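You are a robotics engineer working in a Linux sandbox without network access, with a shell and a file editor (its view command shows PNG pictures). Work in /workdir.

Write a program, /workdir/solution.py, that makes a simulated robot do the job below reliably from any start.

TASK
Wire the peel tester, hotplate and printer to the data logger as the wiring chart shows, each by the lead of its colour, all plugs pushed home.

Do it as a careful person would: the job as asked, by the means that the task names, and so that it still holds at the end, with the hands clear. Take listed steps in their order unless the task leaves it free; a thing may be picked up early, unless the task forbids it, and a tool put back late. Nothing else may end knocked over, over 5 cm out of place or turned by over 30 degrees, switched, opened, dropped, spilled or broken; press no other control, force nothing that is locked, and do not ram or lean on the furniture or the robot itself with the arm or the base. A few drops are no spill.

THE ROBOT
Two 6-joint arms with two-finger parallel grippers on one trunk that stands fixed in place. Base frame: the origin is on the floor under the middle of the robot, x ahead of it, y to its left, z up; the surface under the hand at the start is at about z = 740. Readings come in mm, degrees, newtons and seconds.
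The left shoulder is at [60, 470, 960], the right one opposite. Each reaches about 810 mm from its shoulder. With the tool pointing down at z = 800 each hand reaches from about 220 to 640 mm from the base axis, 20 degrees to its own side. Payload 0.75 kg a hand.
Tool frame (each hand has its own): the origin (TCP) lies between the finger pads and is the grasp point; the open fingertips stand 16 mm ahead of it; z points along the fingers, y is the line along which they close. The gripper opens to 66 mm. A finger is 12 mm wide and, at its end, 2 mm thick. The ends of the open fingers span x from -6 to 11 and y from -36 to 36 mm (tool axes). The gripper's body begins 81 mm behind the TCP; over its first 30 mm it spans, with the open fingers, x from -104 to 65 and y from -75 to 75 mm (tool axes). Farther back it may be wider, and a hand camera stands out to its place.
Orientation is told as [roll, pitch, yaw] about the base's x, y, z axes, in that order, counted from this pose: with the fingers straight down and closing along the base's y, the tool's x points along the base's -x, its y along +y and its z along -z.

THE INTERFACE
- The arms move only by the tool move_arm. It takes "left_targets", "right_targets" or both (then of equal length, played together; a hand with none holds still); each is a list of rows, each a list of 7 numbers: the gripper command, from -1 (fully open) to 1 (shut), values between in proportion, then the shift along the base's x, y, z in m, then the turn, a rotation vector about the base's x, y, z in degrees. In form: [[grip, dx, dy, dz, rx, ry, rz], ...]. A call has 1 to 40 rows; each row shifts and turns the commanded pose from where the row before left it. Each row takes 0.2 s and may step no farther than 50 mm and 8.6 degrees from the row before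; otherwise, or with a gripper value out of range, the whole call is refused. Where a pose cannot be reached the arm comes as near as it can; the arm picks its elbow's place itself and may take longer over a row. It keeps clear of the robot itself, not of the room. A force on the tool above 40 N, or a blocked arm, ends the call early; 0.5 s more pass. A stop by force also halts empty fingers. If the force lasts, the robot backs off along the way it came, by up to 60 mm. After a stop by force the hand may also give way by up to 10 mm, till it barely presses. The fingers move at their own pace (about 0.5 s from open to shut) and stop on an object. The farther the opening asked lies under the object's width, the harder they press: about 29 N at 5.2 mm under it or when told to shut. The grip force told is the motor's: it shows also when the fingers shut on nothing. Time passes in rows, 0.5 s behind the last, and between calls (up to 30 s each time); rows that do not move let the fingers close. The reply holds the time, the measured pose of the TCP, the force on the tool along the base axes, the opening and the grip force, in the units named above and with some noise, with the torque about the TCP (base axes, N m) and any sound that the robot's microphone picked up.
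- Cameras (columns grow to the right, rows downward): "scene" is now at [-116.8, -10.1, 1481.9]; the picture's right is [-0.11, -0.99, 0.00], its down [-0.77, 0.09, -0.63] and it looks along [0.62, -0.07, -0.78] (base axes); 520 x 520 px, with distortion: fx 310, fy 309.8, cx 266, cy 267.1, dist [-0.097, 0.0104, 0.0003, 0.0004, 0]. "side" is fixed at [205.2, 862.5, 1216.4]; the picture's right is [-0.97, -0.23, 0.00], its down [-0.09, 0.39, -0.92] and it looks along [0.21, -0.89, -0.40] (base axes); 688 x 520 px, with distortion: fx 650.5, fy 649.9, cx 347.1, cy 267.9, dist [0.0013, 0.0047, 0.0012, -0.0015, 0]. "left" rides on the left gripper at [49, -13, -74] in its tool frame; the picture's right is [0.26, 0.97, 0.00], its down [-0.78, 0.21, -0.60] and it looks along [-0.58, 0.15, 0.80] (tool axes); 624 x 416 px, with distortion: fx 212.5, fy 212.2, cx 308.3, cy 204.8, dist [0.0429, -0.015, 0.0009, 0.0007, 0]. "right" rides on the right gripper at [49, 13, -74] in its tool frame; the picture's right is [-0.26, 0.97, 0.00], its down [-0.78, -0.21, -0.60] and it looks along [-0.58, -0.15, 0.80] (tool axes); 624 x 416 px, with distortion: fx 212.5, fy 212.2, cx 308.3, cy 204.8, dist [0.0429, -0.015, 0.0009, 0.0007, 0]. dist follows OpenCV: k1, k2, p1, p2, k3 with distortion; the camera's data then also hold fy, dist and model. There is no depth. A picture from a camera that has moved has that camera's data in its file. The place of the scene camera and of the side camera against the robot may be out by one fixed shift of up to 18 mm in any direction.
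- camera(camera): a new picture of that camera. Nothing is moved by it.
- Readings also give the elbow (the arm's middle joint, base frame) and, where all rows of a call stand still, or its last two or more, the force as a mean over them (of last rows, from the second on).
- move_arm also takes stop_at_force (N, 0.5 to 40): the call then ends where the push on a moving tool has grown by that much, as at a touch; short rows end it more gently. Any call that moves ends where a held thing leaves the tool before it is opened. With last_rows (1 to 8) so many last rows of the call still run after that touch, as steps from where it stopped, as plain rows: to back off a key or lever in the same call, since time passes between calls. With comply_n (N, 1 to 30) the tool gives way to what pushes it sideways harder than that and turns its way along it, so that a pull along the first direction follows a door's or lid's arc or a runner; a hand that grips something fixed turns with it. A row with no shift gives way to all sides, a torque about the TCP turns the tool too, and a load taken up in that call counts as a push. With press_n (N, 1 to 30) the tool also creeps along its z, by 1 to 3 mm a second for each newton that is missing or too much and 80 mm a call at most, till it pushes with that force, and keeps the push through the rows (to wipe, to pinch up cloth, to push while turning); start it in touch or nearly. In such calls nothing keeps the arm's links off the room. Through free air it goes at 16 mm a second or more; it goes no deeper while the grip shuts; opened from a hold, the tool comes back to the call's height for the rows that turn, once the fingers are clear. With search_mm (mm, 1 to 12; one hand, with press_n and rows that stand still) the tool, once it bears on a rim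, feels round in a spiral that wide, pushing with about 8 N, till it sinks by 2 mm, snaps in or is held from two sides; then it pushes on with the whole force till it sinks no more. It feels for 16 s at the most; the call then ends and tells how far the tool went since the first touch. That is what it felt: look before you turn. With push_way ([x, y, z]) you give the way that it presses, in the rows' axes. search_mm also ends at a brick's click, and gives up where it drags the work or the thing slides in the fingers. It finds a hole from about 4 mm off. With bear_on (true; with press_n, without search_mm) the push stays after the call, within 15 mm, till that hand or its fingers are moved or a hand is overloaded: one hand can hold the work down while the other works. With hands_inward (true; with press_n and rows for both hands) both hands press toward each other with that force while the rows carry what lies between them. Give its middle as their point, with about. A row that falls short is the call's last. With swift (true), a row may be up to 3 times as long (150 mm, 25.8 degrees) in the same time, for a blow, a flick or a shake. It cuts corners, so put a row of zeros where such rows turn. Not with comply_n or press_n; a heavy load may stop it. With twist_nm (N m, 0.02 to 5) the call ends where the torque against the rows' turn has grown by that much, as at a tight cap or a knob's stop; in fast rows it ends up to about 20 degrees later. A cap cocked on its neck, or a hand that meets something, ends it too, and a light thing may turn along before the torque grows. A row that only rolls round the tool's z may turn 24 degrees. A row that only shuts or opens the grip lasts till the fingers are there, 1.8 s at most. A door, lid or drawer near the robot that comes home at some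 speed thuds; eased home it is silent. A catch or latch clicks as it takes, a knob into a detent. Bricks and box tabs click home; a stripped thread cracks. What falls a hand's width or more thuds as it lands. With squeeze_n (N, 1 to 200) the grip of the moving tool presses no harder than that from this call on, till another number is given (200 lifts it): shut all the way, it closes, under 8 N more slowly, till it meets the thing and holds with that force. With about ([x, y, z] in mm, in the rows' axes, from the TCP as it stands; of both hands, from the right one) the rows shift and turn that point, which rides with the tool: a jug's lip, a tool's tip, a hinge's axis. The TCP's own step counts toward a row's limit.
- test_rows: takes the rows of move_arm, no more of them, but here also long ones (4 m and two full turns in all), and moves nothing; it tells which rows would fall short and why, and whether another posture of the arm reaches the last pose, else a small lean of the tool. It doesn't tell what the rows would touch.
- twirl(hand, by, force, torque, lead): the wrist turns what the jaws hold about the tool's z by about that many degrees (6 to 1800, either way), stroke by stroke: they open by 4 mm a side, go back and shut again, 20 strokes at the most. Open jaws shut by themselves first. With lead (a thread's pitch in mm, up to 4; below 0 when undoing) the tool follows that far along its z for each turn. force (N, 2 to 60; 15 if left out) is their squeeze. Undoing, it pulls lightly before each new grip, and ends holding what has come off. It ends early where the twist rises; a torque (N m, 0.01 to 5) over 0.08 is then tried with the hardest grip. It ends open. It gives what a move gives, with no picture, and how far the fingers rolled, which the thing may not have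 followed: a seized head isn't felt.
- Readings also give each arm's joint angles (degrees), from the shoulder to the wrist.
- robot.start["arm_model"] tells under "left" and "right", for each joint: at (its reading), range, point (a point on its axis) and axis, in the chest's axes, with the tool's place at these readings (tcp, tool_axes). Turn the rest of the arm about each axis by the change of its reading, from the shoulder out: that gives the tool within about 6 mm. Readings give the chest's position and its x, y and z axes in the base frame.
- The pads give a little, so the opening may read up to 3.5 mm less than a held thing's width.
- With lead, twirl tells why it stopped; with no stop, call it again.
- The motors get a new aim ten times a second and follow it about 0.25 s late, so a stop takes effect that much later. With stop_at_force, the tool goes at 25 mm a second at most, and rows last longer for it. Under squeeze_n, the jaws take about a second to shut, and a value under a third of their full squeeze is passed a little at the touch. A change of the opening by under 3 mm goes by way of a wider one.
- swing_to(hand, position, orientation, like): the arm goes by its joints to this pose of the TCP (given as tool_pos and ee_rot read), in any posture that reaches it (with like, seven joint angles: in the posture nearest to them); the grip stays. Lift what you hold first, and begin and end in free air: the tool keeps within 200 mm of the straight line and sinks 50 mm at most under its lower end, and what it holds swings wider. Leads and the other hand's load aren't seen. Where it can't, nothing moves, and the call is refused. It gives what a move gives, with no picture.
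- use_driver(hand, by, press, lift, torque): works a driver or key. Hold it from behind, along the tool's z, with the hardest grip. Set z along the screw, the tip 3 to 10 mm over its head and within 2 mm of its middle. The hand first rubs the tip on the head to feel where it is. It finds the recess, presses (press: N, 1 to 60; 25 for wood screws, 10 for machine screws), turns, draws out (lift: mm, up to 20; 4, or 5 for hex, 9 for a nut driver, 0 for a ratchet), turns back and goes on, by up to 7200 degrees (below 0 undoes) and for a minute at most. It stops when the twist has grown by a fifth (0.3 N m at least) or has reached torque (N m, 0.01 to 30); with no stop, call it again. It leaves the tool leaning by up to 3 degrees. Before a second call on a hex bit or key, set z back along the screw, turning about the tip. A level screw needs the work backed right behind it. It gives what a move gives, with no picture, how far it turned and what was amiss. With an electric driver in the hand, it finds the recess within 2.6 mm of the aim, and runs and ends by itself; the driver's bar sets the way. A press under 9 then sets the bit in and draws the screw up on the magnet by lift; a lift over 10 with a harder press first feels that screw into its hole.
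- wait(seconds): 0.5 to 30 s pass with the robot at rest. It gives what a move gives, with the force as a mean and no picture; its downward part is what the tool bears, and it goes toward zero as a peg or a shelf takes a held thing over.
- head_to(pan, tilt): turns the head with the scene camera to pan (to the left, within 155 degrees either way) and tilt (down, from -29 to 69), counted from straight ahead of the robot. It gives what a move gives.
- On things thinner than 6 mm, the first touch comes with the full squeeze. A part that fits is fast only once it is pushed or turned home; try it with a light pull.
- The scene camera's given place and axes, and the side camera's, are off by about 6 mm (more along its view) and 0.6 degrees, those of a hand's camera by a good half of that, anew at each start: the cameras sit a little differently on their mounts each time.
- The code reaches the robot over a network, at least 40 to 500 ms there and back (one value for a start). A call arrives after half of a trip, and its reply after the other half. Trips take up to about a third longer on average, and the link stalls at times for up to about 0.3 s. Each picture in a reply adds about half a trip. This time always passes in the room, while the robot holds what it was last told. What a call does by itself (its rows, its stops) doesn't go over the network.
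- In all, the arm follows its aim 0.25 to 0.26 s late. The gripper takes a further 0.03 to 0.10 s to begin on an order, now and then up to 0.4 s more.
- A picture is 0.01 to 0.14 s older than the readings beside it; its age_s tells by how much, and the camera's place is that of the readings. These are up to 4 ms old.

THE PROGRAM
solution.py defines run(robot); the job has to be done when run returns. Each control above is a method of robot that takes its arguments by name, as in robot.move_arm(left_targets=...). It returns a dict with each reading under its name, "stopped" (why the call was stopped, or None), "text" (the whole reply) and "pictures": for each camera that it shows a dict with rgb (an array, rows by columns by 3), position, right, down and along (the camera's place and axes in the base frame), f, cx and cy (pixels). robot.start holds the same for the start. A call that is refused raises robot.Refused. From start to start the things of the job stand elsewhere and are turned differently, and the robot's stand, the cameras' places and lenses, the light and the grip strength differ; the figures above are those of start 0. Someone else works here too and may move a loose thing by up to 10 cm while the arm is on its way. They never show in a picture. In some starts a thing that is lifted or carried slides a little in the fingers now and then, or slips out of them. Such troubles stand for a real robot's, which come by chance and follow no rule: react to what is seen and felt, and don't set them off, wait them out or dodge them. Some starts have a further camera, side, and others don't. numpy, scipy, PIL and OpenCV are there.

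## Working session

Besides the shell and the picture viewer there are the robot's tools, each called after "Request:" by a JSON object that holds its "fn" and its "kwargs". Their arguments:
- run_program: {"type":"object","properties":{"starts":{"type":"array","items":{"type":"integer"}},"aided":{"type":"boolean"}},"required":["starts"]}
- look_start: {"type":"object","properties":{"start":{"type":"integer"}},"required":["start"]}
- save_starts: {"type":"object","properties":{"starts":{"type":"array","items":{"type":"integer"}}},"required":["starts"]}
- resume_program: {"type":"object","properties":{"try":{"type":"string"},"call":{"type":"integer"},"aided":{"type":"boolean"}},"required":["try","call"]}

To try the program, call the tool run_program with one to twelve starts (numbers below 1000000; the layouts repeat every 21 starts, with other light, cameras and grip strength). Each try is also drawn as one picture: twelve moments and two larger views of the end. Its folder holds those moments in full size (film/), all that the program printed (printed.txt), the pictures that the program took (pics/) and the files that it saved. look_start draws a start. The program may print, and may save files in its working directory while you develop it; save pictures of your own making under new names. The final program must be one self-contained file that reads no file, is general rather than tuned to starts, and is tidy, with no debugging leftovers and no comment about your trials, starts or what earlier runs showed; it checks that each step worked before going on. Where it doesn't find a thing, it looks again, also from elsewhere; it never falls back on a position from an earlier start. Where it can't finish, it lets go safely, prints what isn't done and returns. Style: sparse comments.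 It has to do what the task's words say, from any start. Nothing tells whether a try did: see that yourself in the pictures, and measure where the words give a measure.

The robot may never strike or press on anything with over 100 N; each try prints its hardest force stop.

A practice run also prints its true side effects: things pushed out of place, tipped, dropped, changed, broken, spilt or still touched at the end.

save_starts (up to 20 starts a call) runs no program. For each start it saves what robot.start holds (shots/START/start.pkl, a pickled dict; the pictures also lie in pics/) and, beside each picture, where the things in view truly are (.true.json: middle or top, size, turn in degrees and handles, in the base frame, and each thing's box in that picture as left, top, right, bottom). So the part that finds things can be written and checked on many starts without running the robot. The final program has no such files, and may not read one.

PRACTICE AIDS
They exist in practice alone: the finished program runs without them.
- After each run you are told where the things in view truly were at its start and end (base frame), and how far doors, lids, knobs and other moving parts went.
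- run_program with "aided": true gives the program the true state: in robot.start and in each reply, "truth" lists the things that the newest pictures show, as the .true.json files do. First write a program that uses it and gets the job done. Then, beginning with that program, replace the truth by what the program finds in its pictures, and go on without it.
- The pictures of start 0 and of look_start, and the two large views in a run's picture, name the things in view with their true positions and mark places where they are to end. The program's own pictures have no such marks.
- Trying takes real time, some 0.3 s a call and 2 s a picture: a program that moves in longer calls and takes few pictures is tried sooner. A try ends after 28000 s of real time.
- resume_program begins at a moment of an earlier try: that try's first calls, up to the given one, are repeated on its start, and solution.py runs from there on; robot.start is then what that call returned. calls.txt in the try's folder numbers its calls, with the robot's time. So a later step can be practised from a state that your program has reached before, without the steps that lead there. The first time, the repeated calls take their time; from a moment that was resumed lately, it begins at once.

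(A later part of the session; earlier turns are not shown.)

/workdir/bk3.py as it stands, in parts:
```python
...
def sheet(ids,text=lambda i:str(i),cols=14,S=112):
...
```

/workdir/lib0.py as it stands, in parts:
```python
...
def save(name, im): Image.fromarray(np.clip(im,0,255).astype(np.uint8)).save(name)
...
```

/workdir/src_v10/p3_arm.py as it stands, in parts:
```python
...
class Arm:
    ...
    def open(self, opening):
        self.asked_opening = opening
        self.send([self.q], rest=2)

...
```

View /tmp/g302.png

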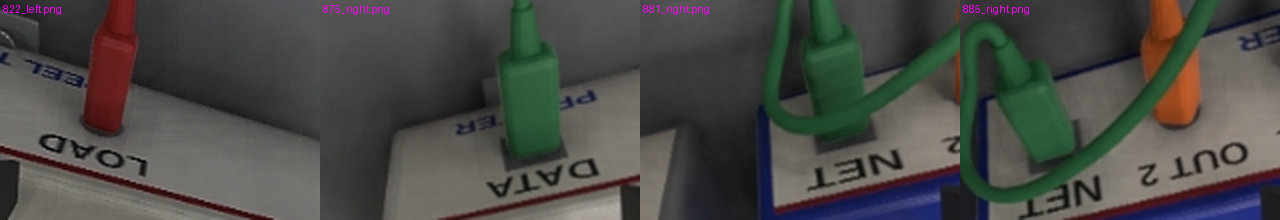

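View /workdir/runs/035_start295/film.png

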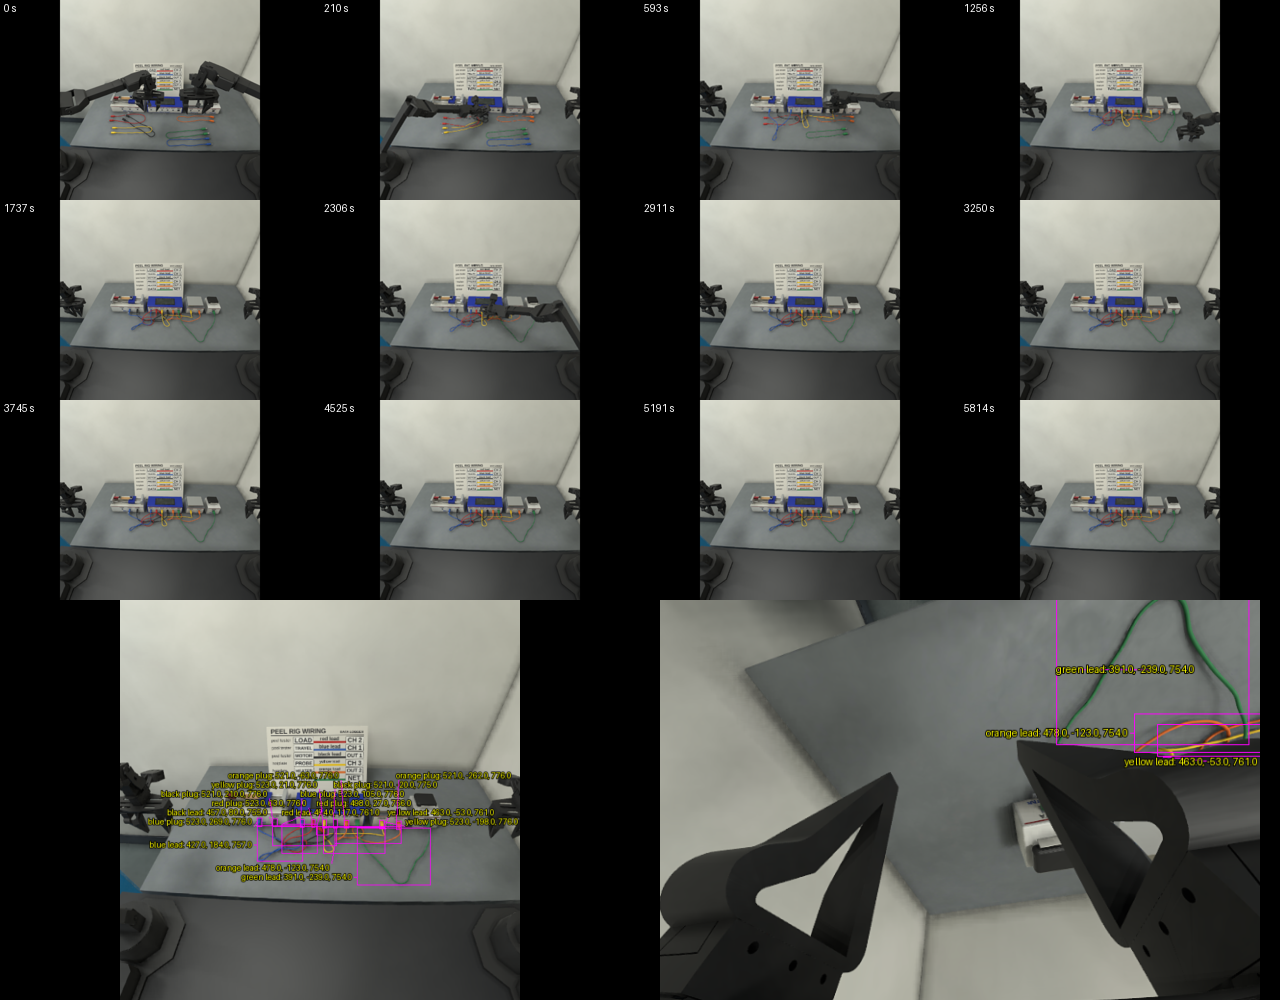

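```bash
cd /workdir && cat > sheet.py <<'E'
import sys,glob,os
from PIL import Image,ImageDraw
# sheet.py dir cam lo hi [crop l t r b] [scale] [cols]
d,cam,lo,hi=sys.argv[1],sys.argv[2],int(sys.argv[3]),int(sys.argv[4])
crop=tuple(map(int,sys.argv[5].split(','))) if len(sys.argv)>5 else None
sc=float(sys.argv[6]) if len(sys.argv)>6 else 1
W=int(sys.argv[7]) if len(sys.argv)>7 else 4
n=lambda p:int(os.path.basename(p).split('_')[0])
ps=[p for p in sorted(glob.glob(f'runs/{d}*/pics/*.png'),key=n) if lo<=n(p)<=hi and (('scene' in p)==(cam=='scene')) and 'side' not in p]
tiles=[]
for p in ps:
    im=Image.open(p).convert('RGB')
    if crop: im=im.crop(crop)
    im=im.resize((int(im.width*sc),int(im.height*sc)),Image.LANCZOS)
    ImageDraw.Draw(im).text((3,3),os.path.basename(p),fill=(255,0,255))
    tiles.append(im)
w,h=tiles[0].size
S=Image.new('RGB',(w*W,h*((len(tiles)+W-1)//W)))
for i,t in enumerate(tiles): S.paste(t,(w*(i%W),h*(i//W)))
S.save('/tmp/sheet.png'); print(len(tiles),S.size)
E
ls runs/035_start295/pics/*scene.png | xargs -n1 basename | sort -n | cut -d_ -f1 | tr '\n' ' '; python3 sheet.py 035_start295 scene 1 560 120,245,400,385 2.2 3
```

```text
000 004 053 054 059 060 098 123 161 181 219 260 284 322 333 354 390 422 457 491 515 564 597 712 799 893 983 1020 1034 1060 1086 1112 1134 1314 1401 1482 1563 1644 1725 1805 1883 1889 1970 2131 2210 2288 2366 2444 2533 2611 2689 2767 2845 20 (1848, 2156)
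```

View /tmp/sheet.png

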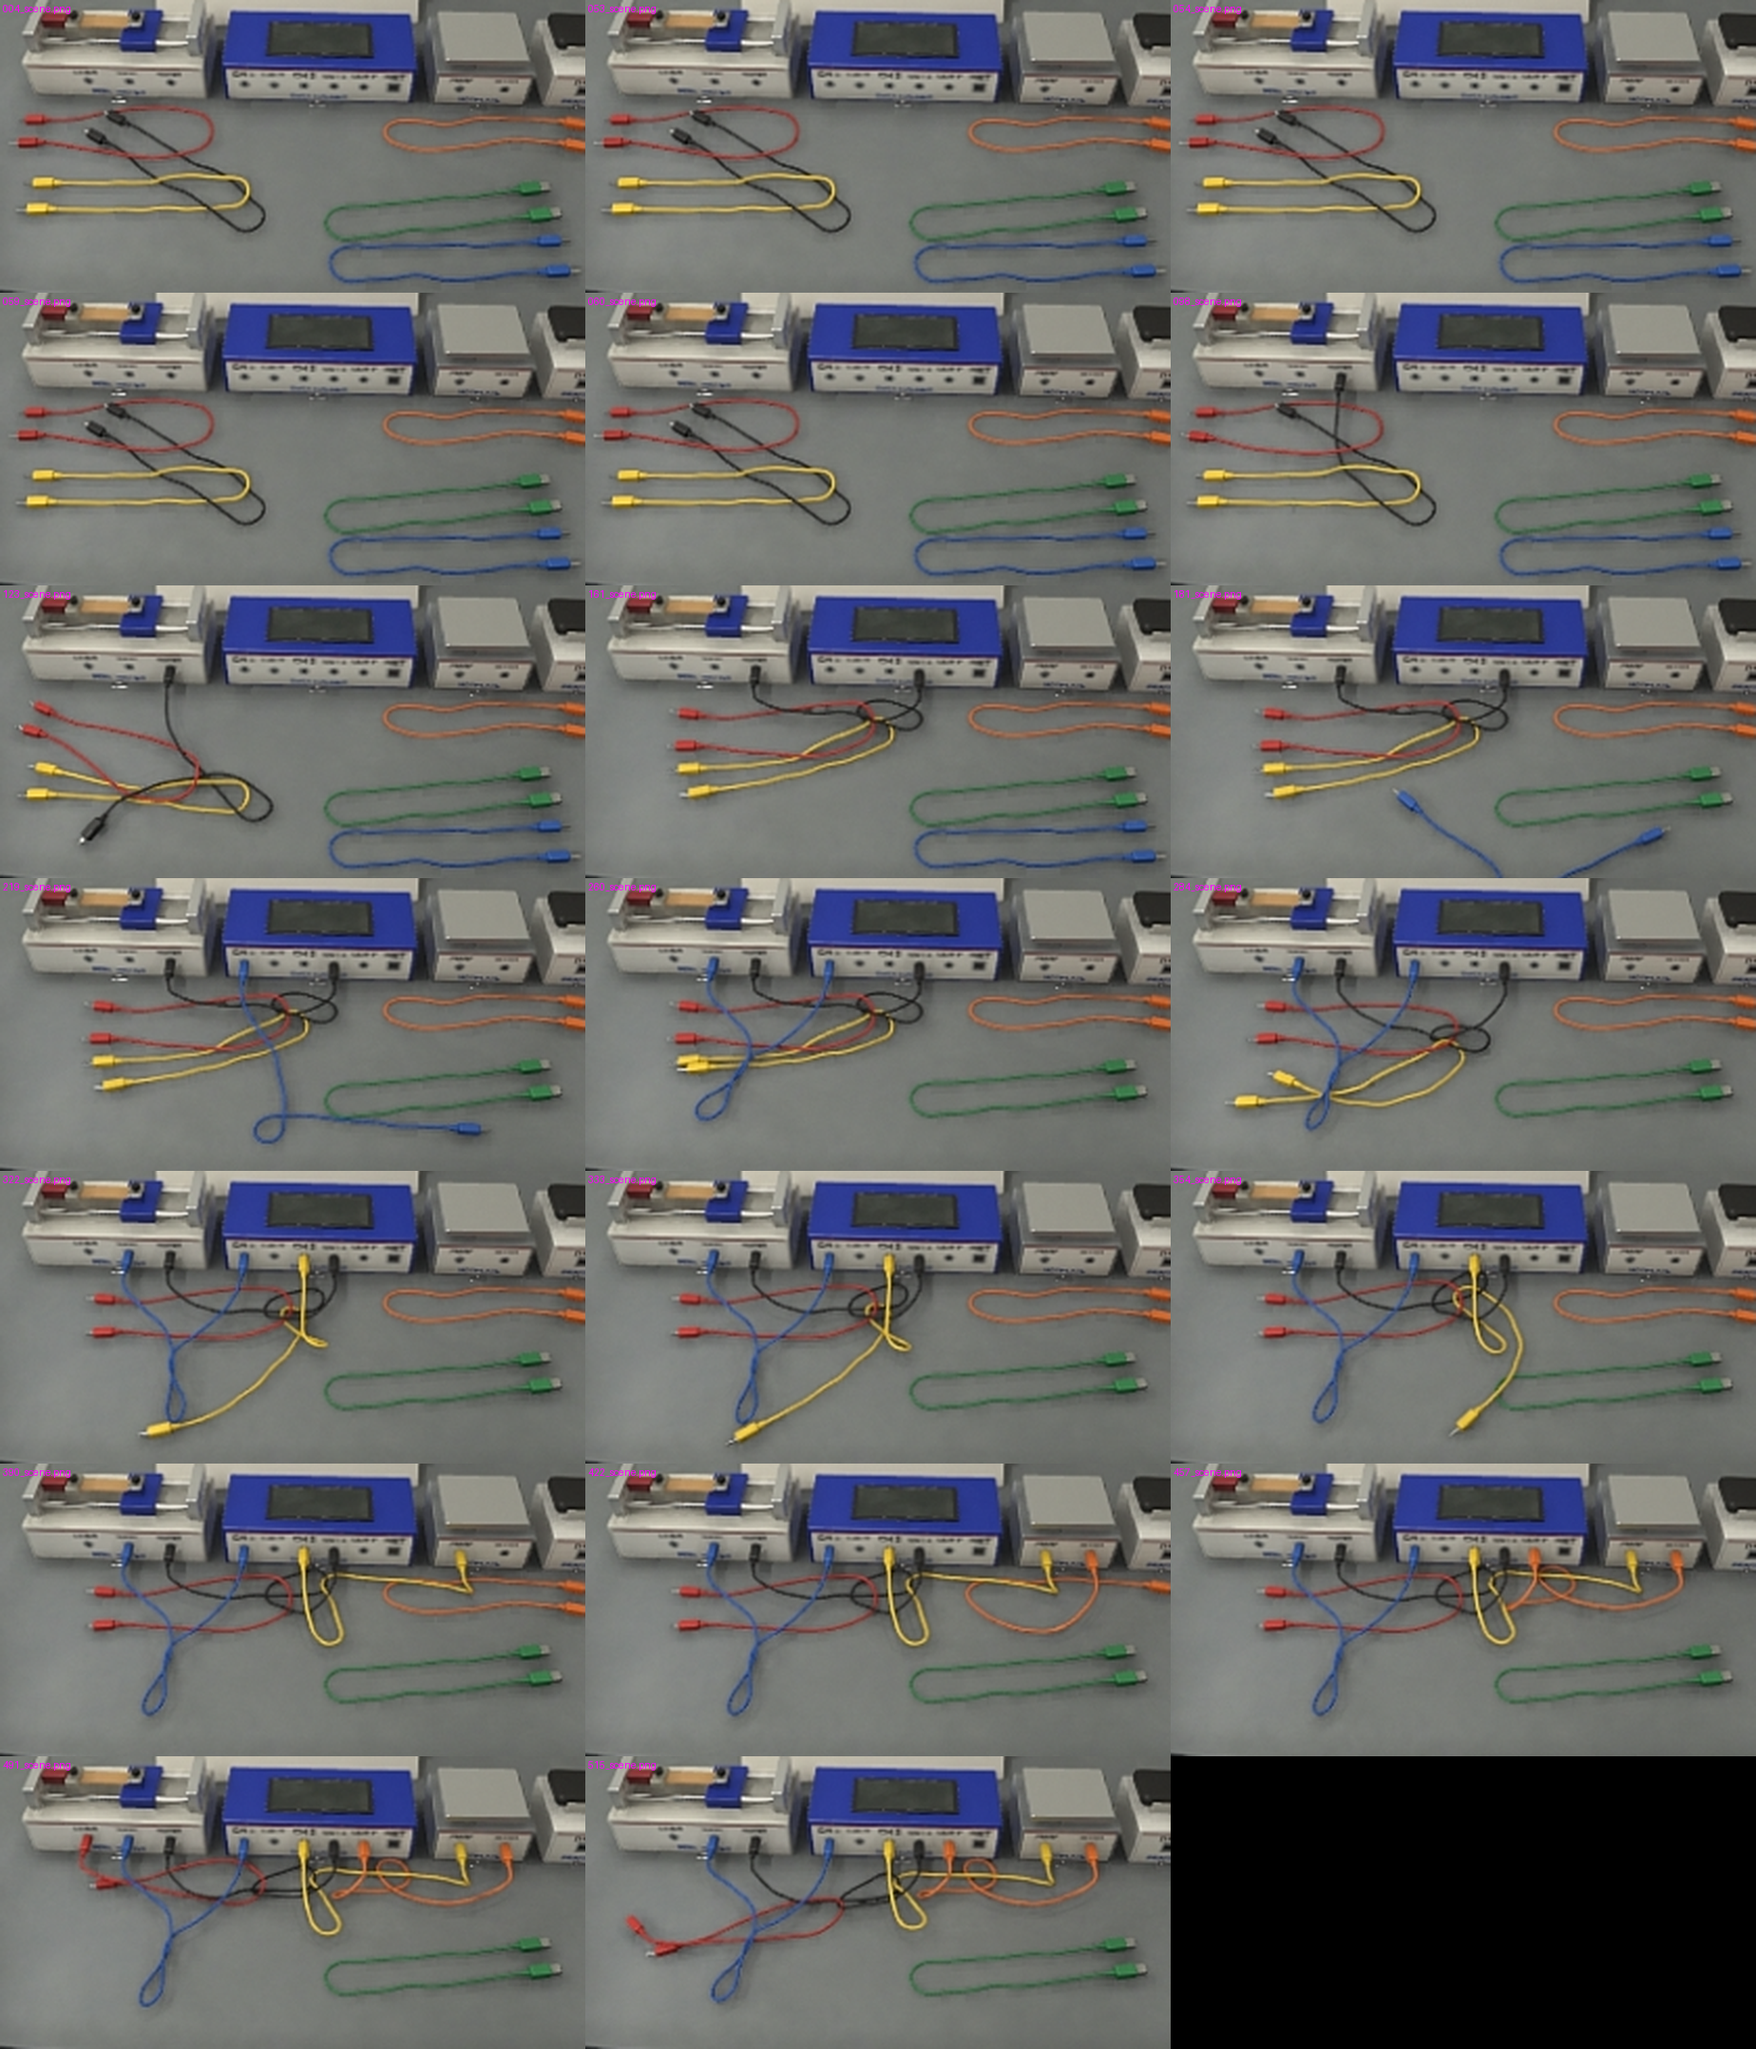

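```bash
cd /workdir && python3 sheet.py 035_start295 scene 560 1410 120,255,330,355 2.6 3
```

```text
14 (1638, 1300)
```

View /tmp/sheet.png

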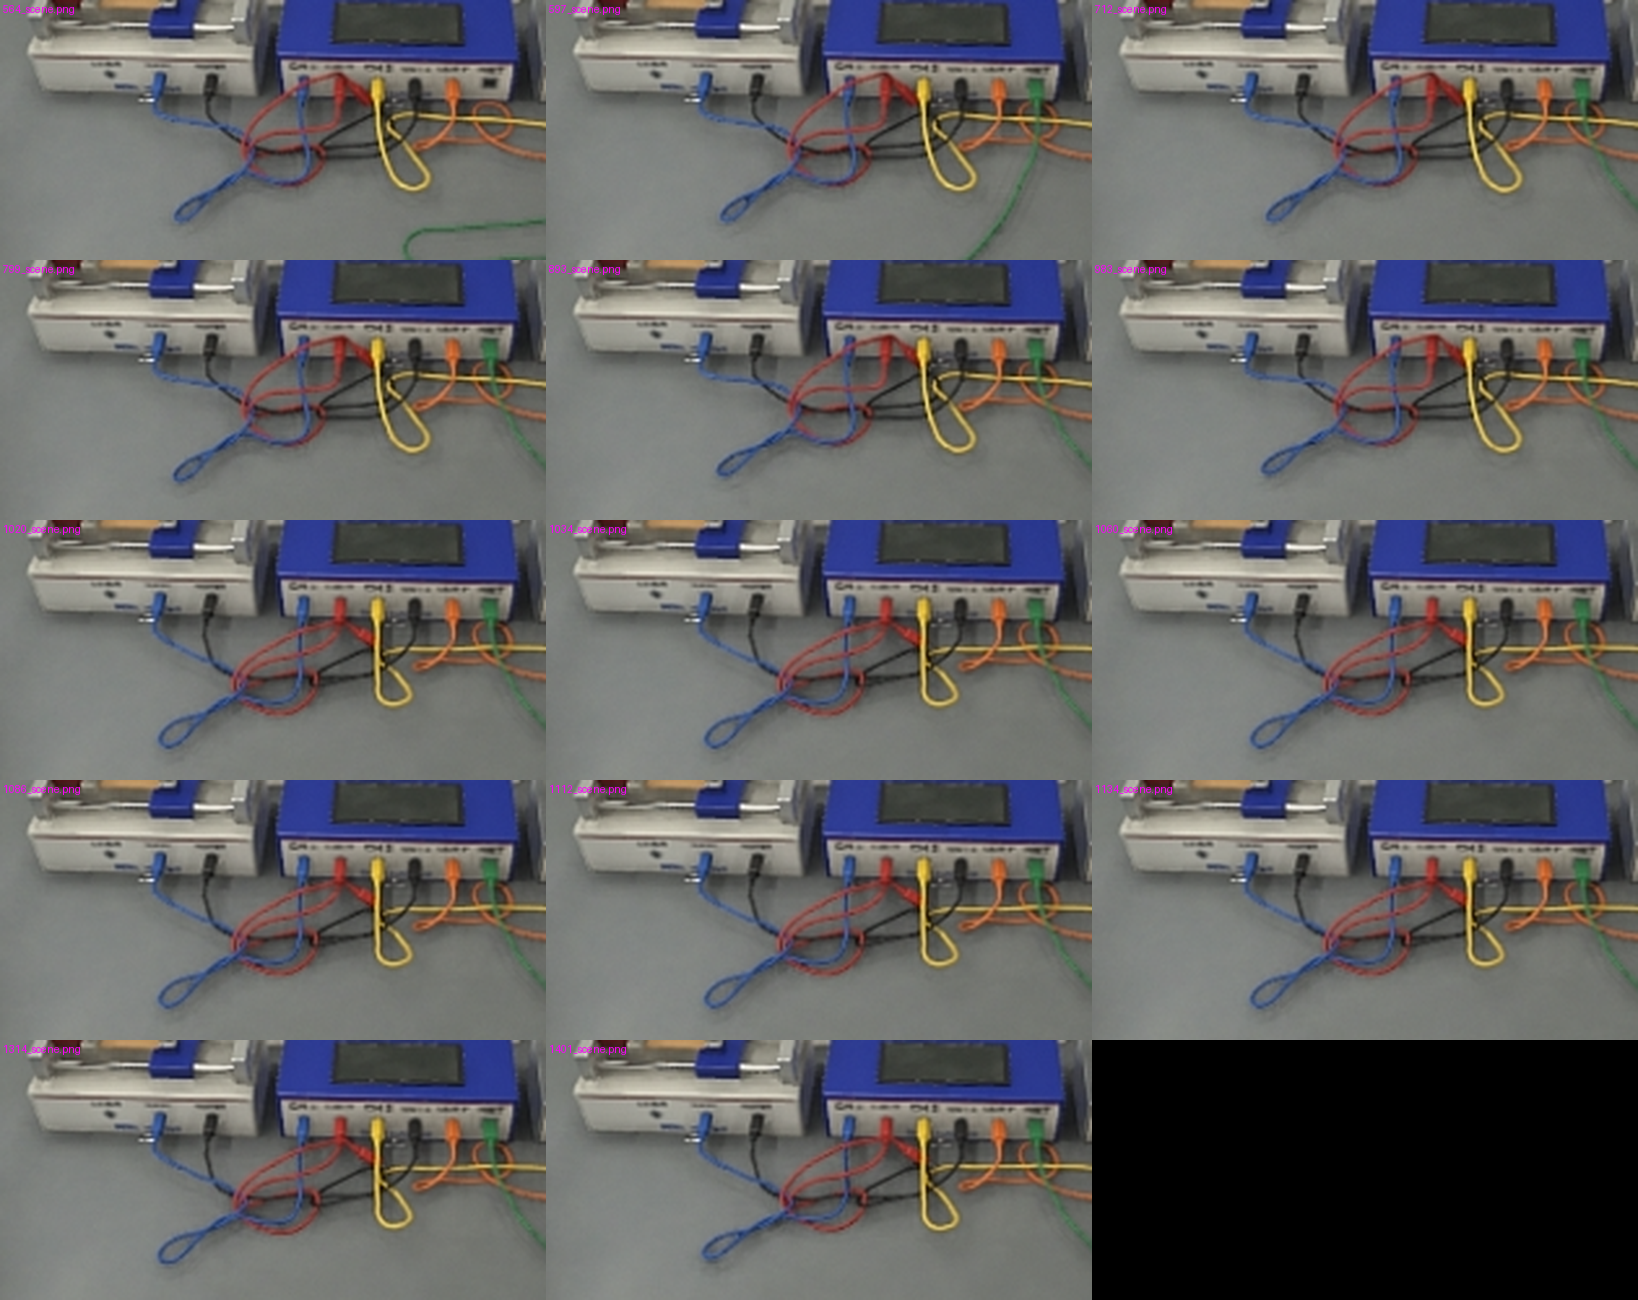

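```bash
cd /workdir && for s in 314 304 311 302; do echo $s: $(ls runs/035_start$s/pics/*scene.png | xargs -n1 basename | sort -n | cut -d_ -f1 | tr '\n' ' '); done; grep -v -e 'move_arm$' -e 'camera$' runs/035_start314/calls.txt | head -20; python3 sheet.py 035_start314 scene 58 1600 90,235,450,385 1.25 4
```

```text
314: 000 004 051 052 059 060 099 136 176 199 235 270 289 324 357 374 408 444 459 469 497 524 533 542 557 581 607 633 665 685 831 862 880 904 922 937 954 971 988 1003 1019 1036 1059 1085 1116 1141 1186 1303 1319 1336 1351 1367 1382 1397 1415 1431
304: 000 004 053 054 059 060 100 123 139 174 221 241 276 321 450 482 497 532 569 605 621 654 684 716 751 768 801 831 923 955
311: 000 004 050 051 060 061 114 135 163 183 201 220 239 258 276 294 329 364 380 424 471 507 540 574 604 635 651 669 818 841 864 892 921 1043 1062
302: 000 004 051 052 057 058 094 119 145 178 190 230 242 292 324 355 390 413 434 554 582 597 636 669 685 699 730 762
52 (1800, 2431)
```

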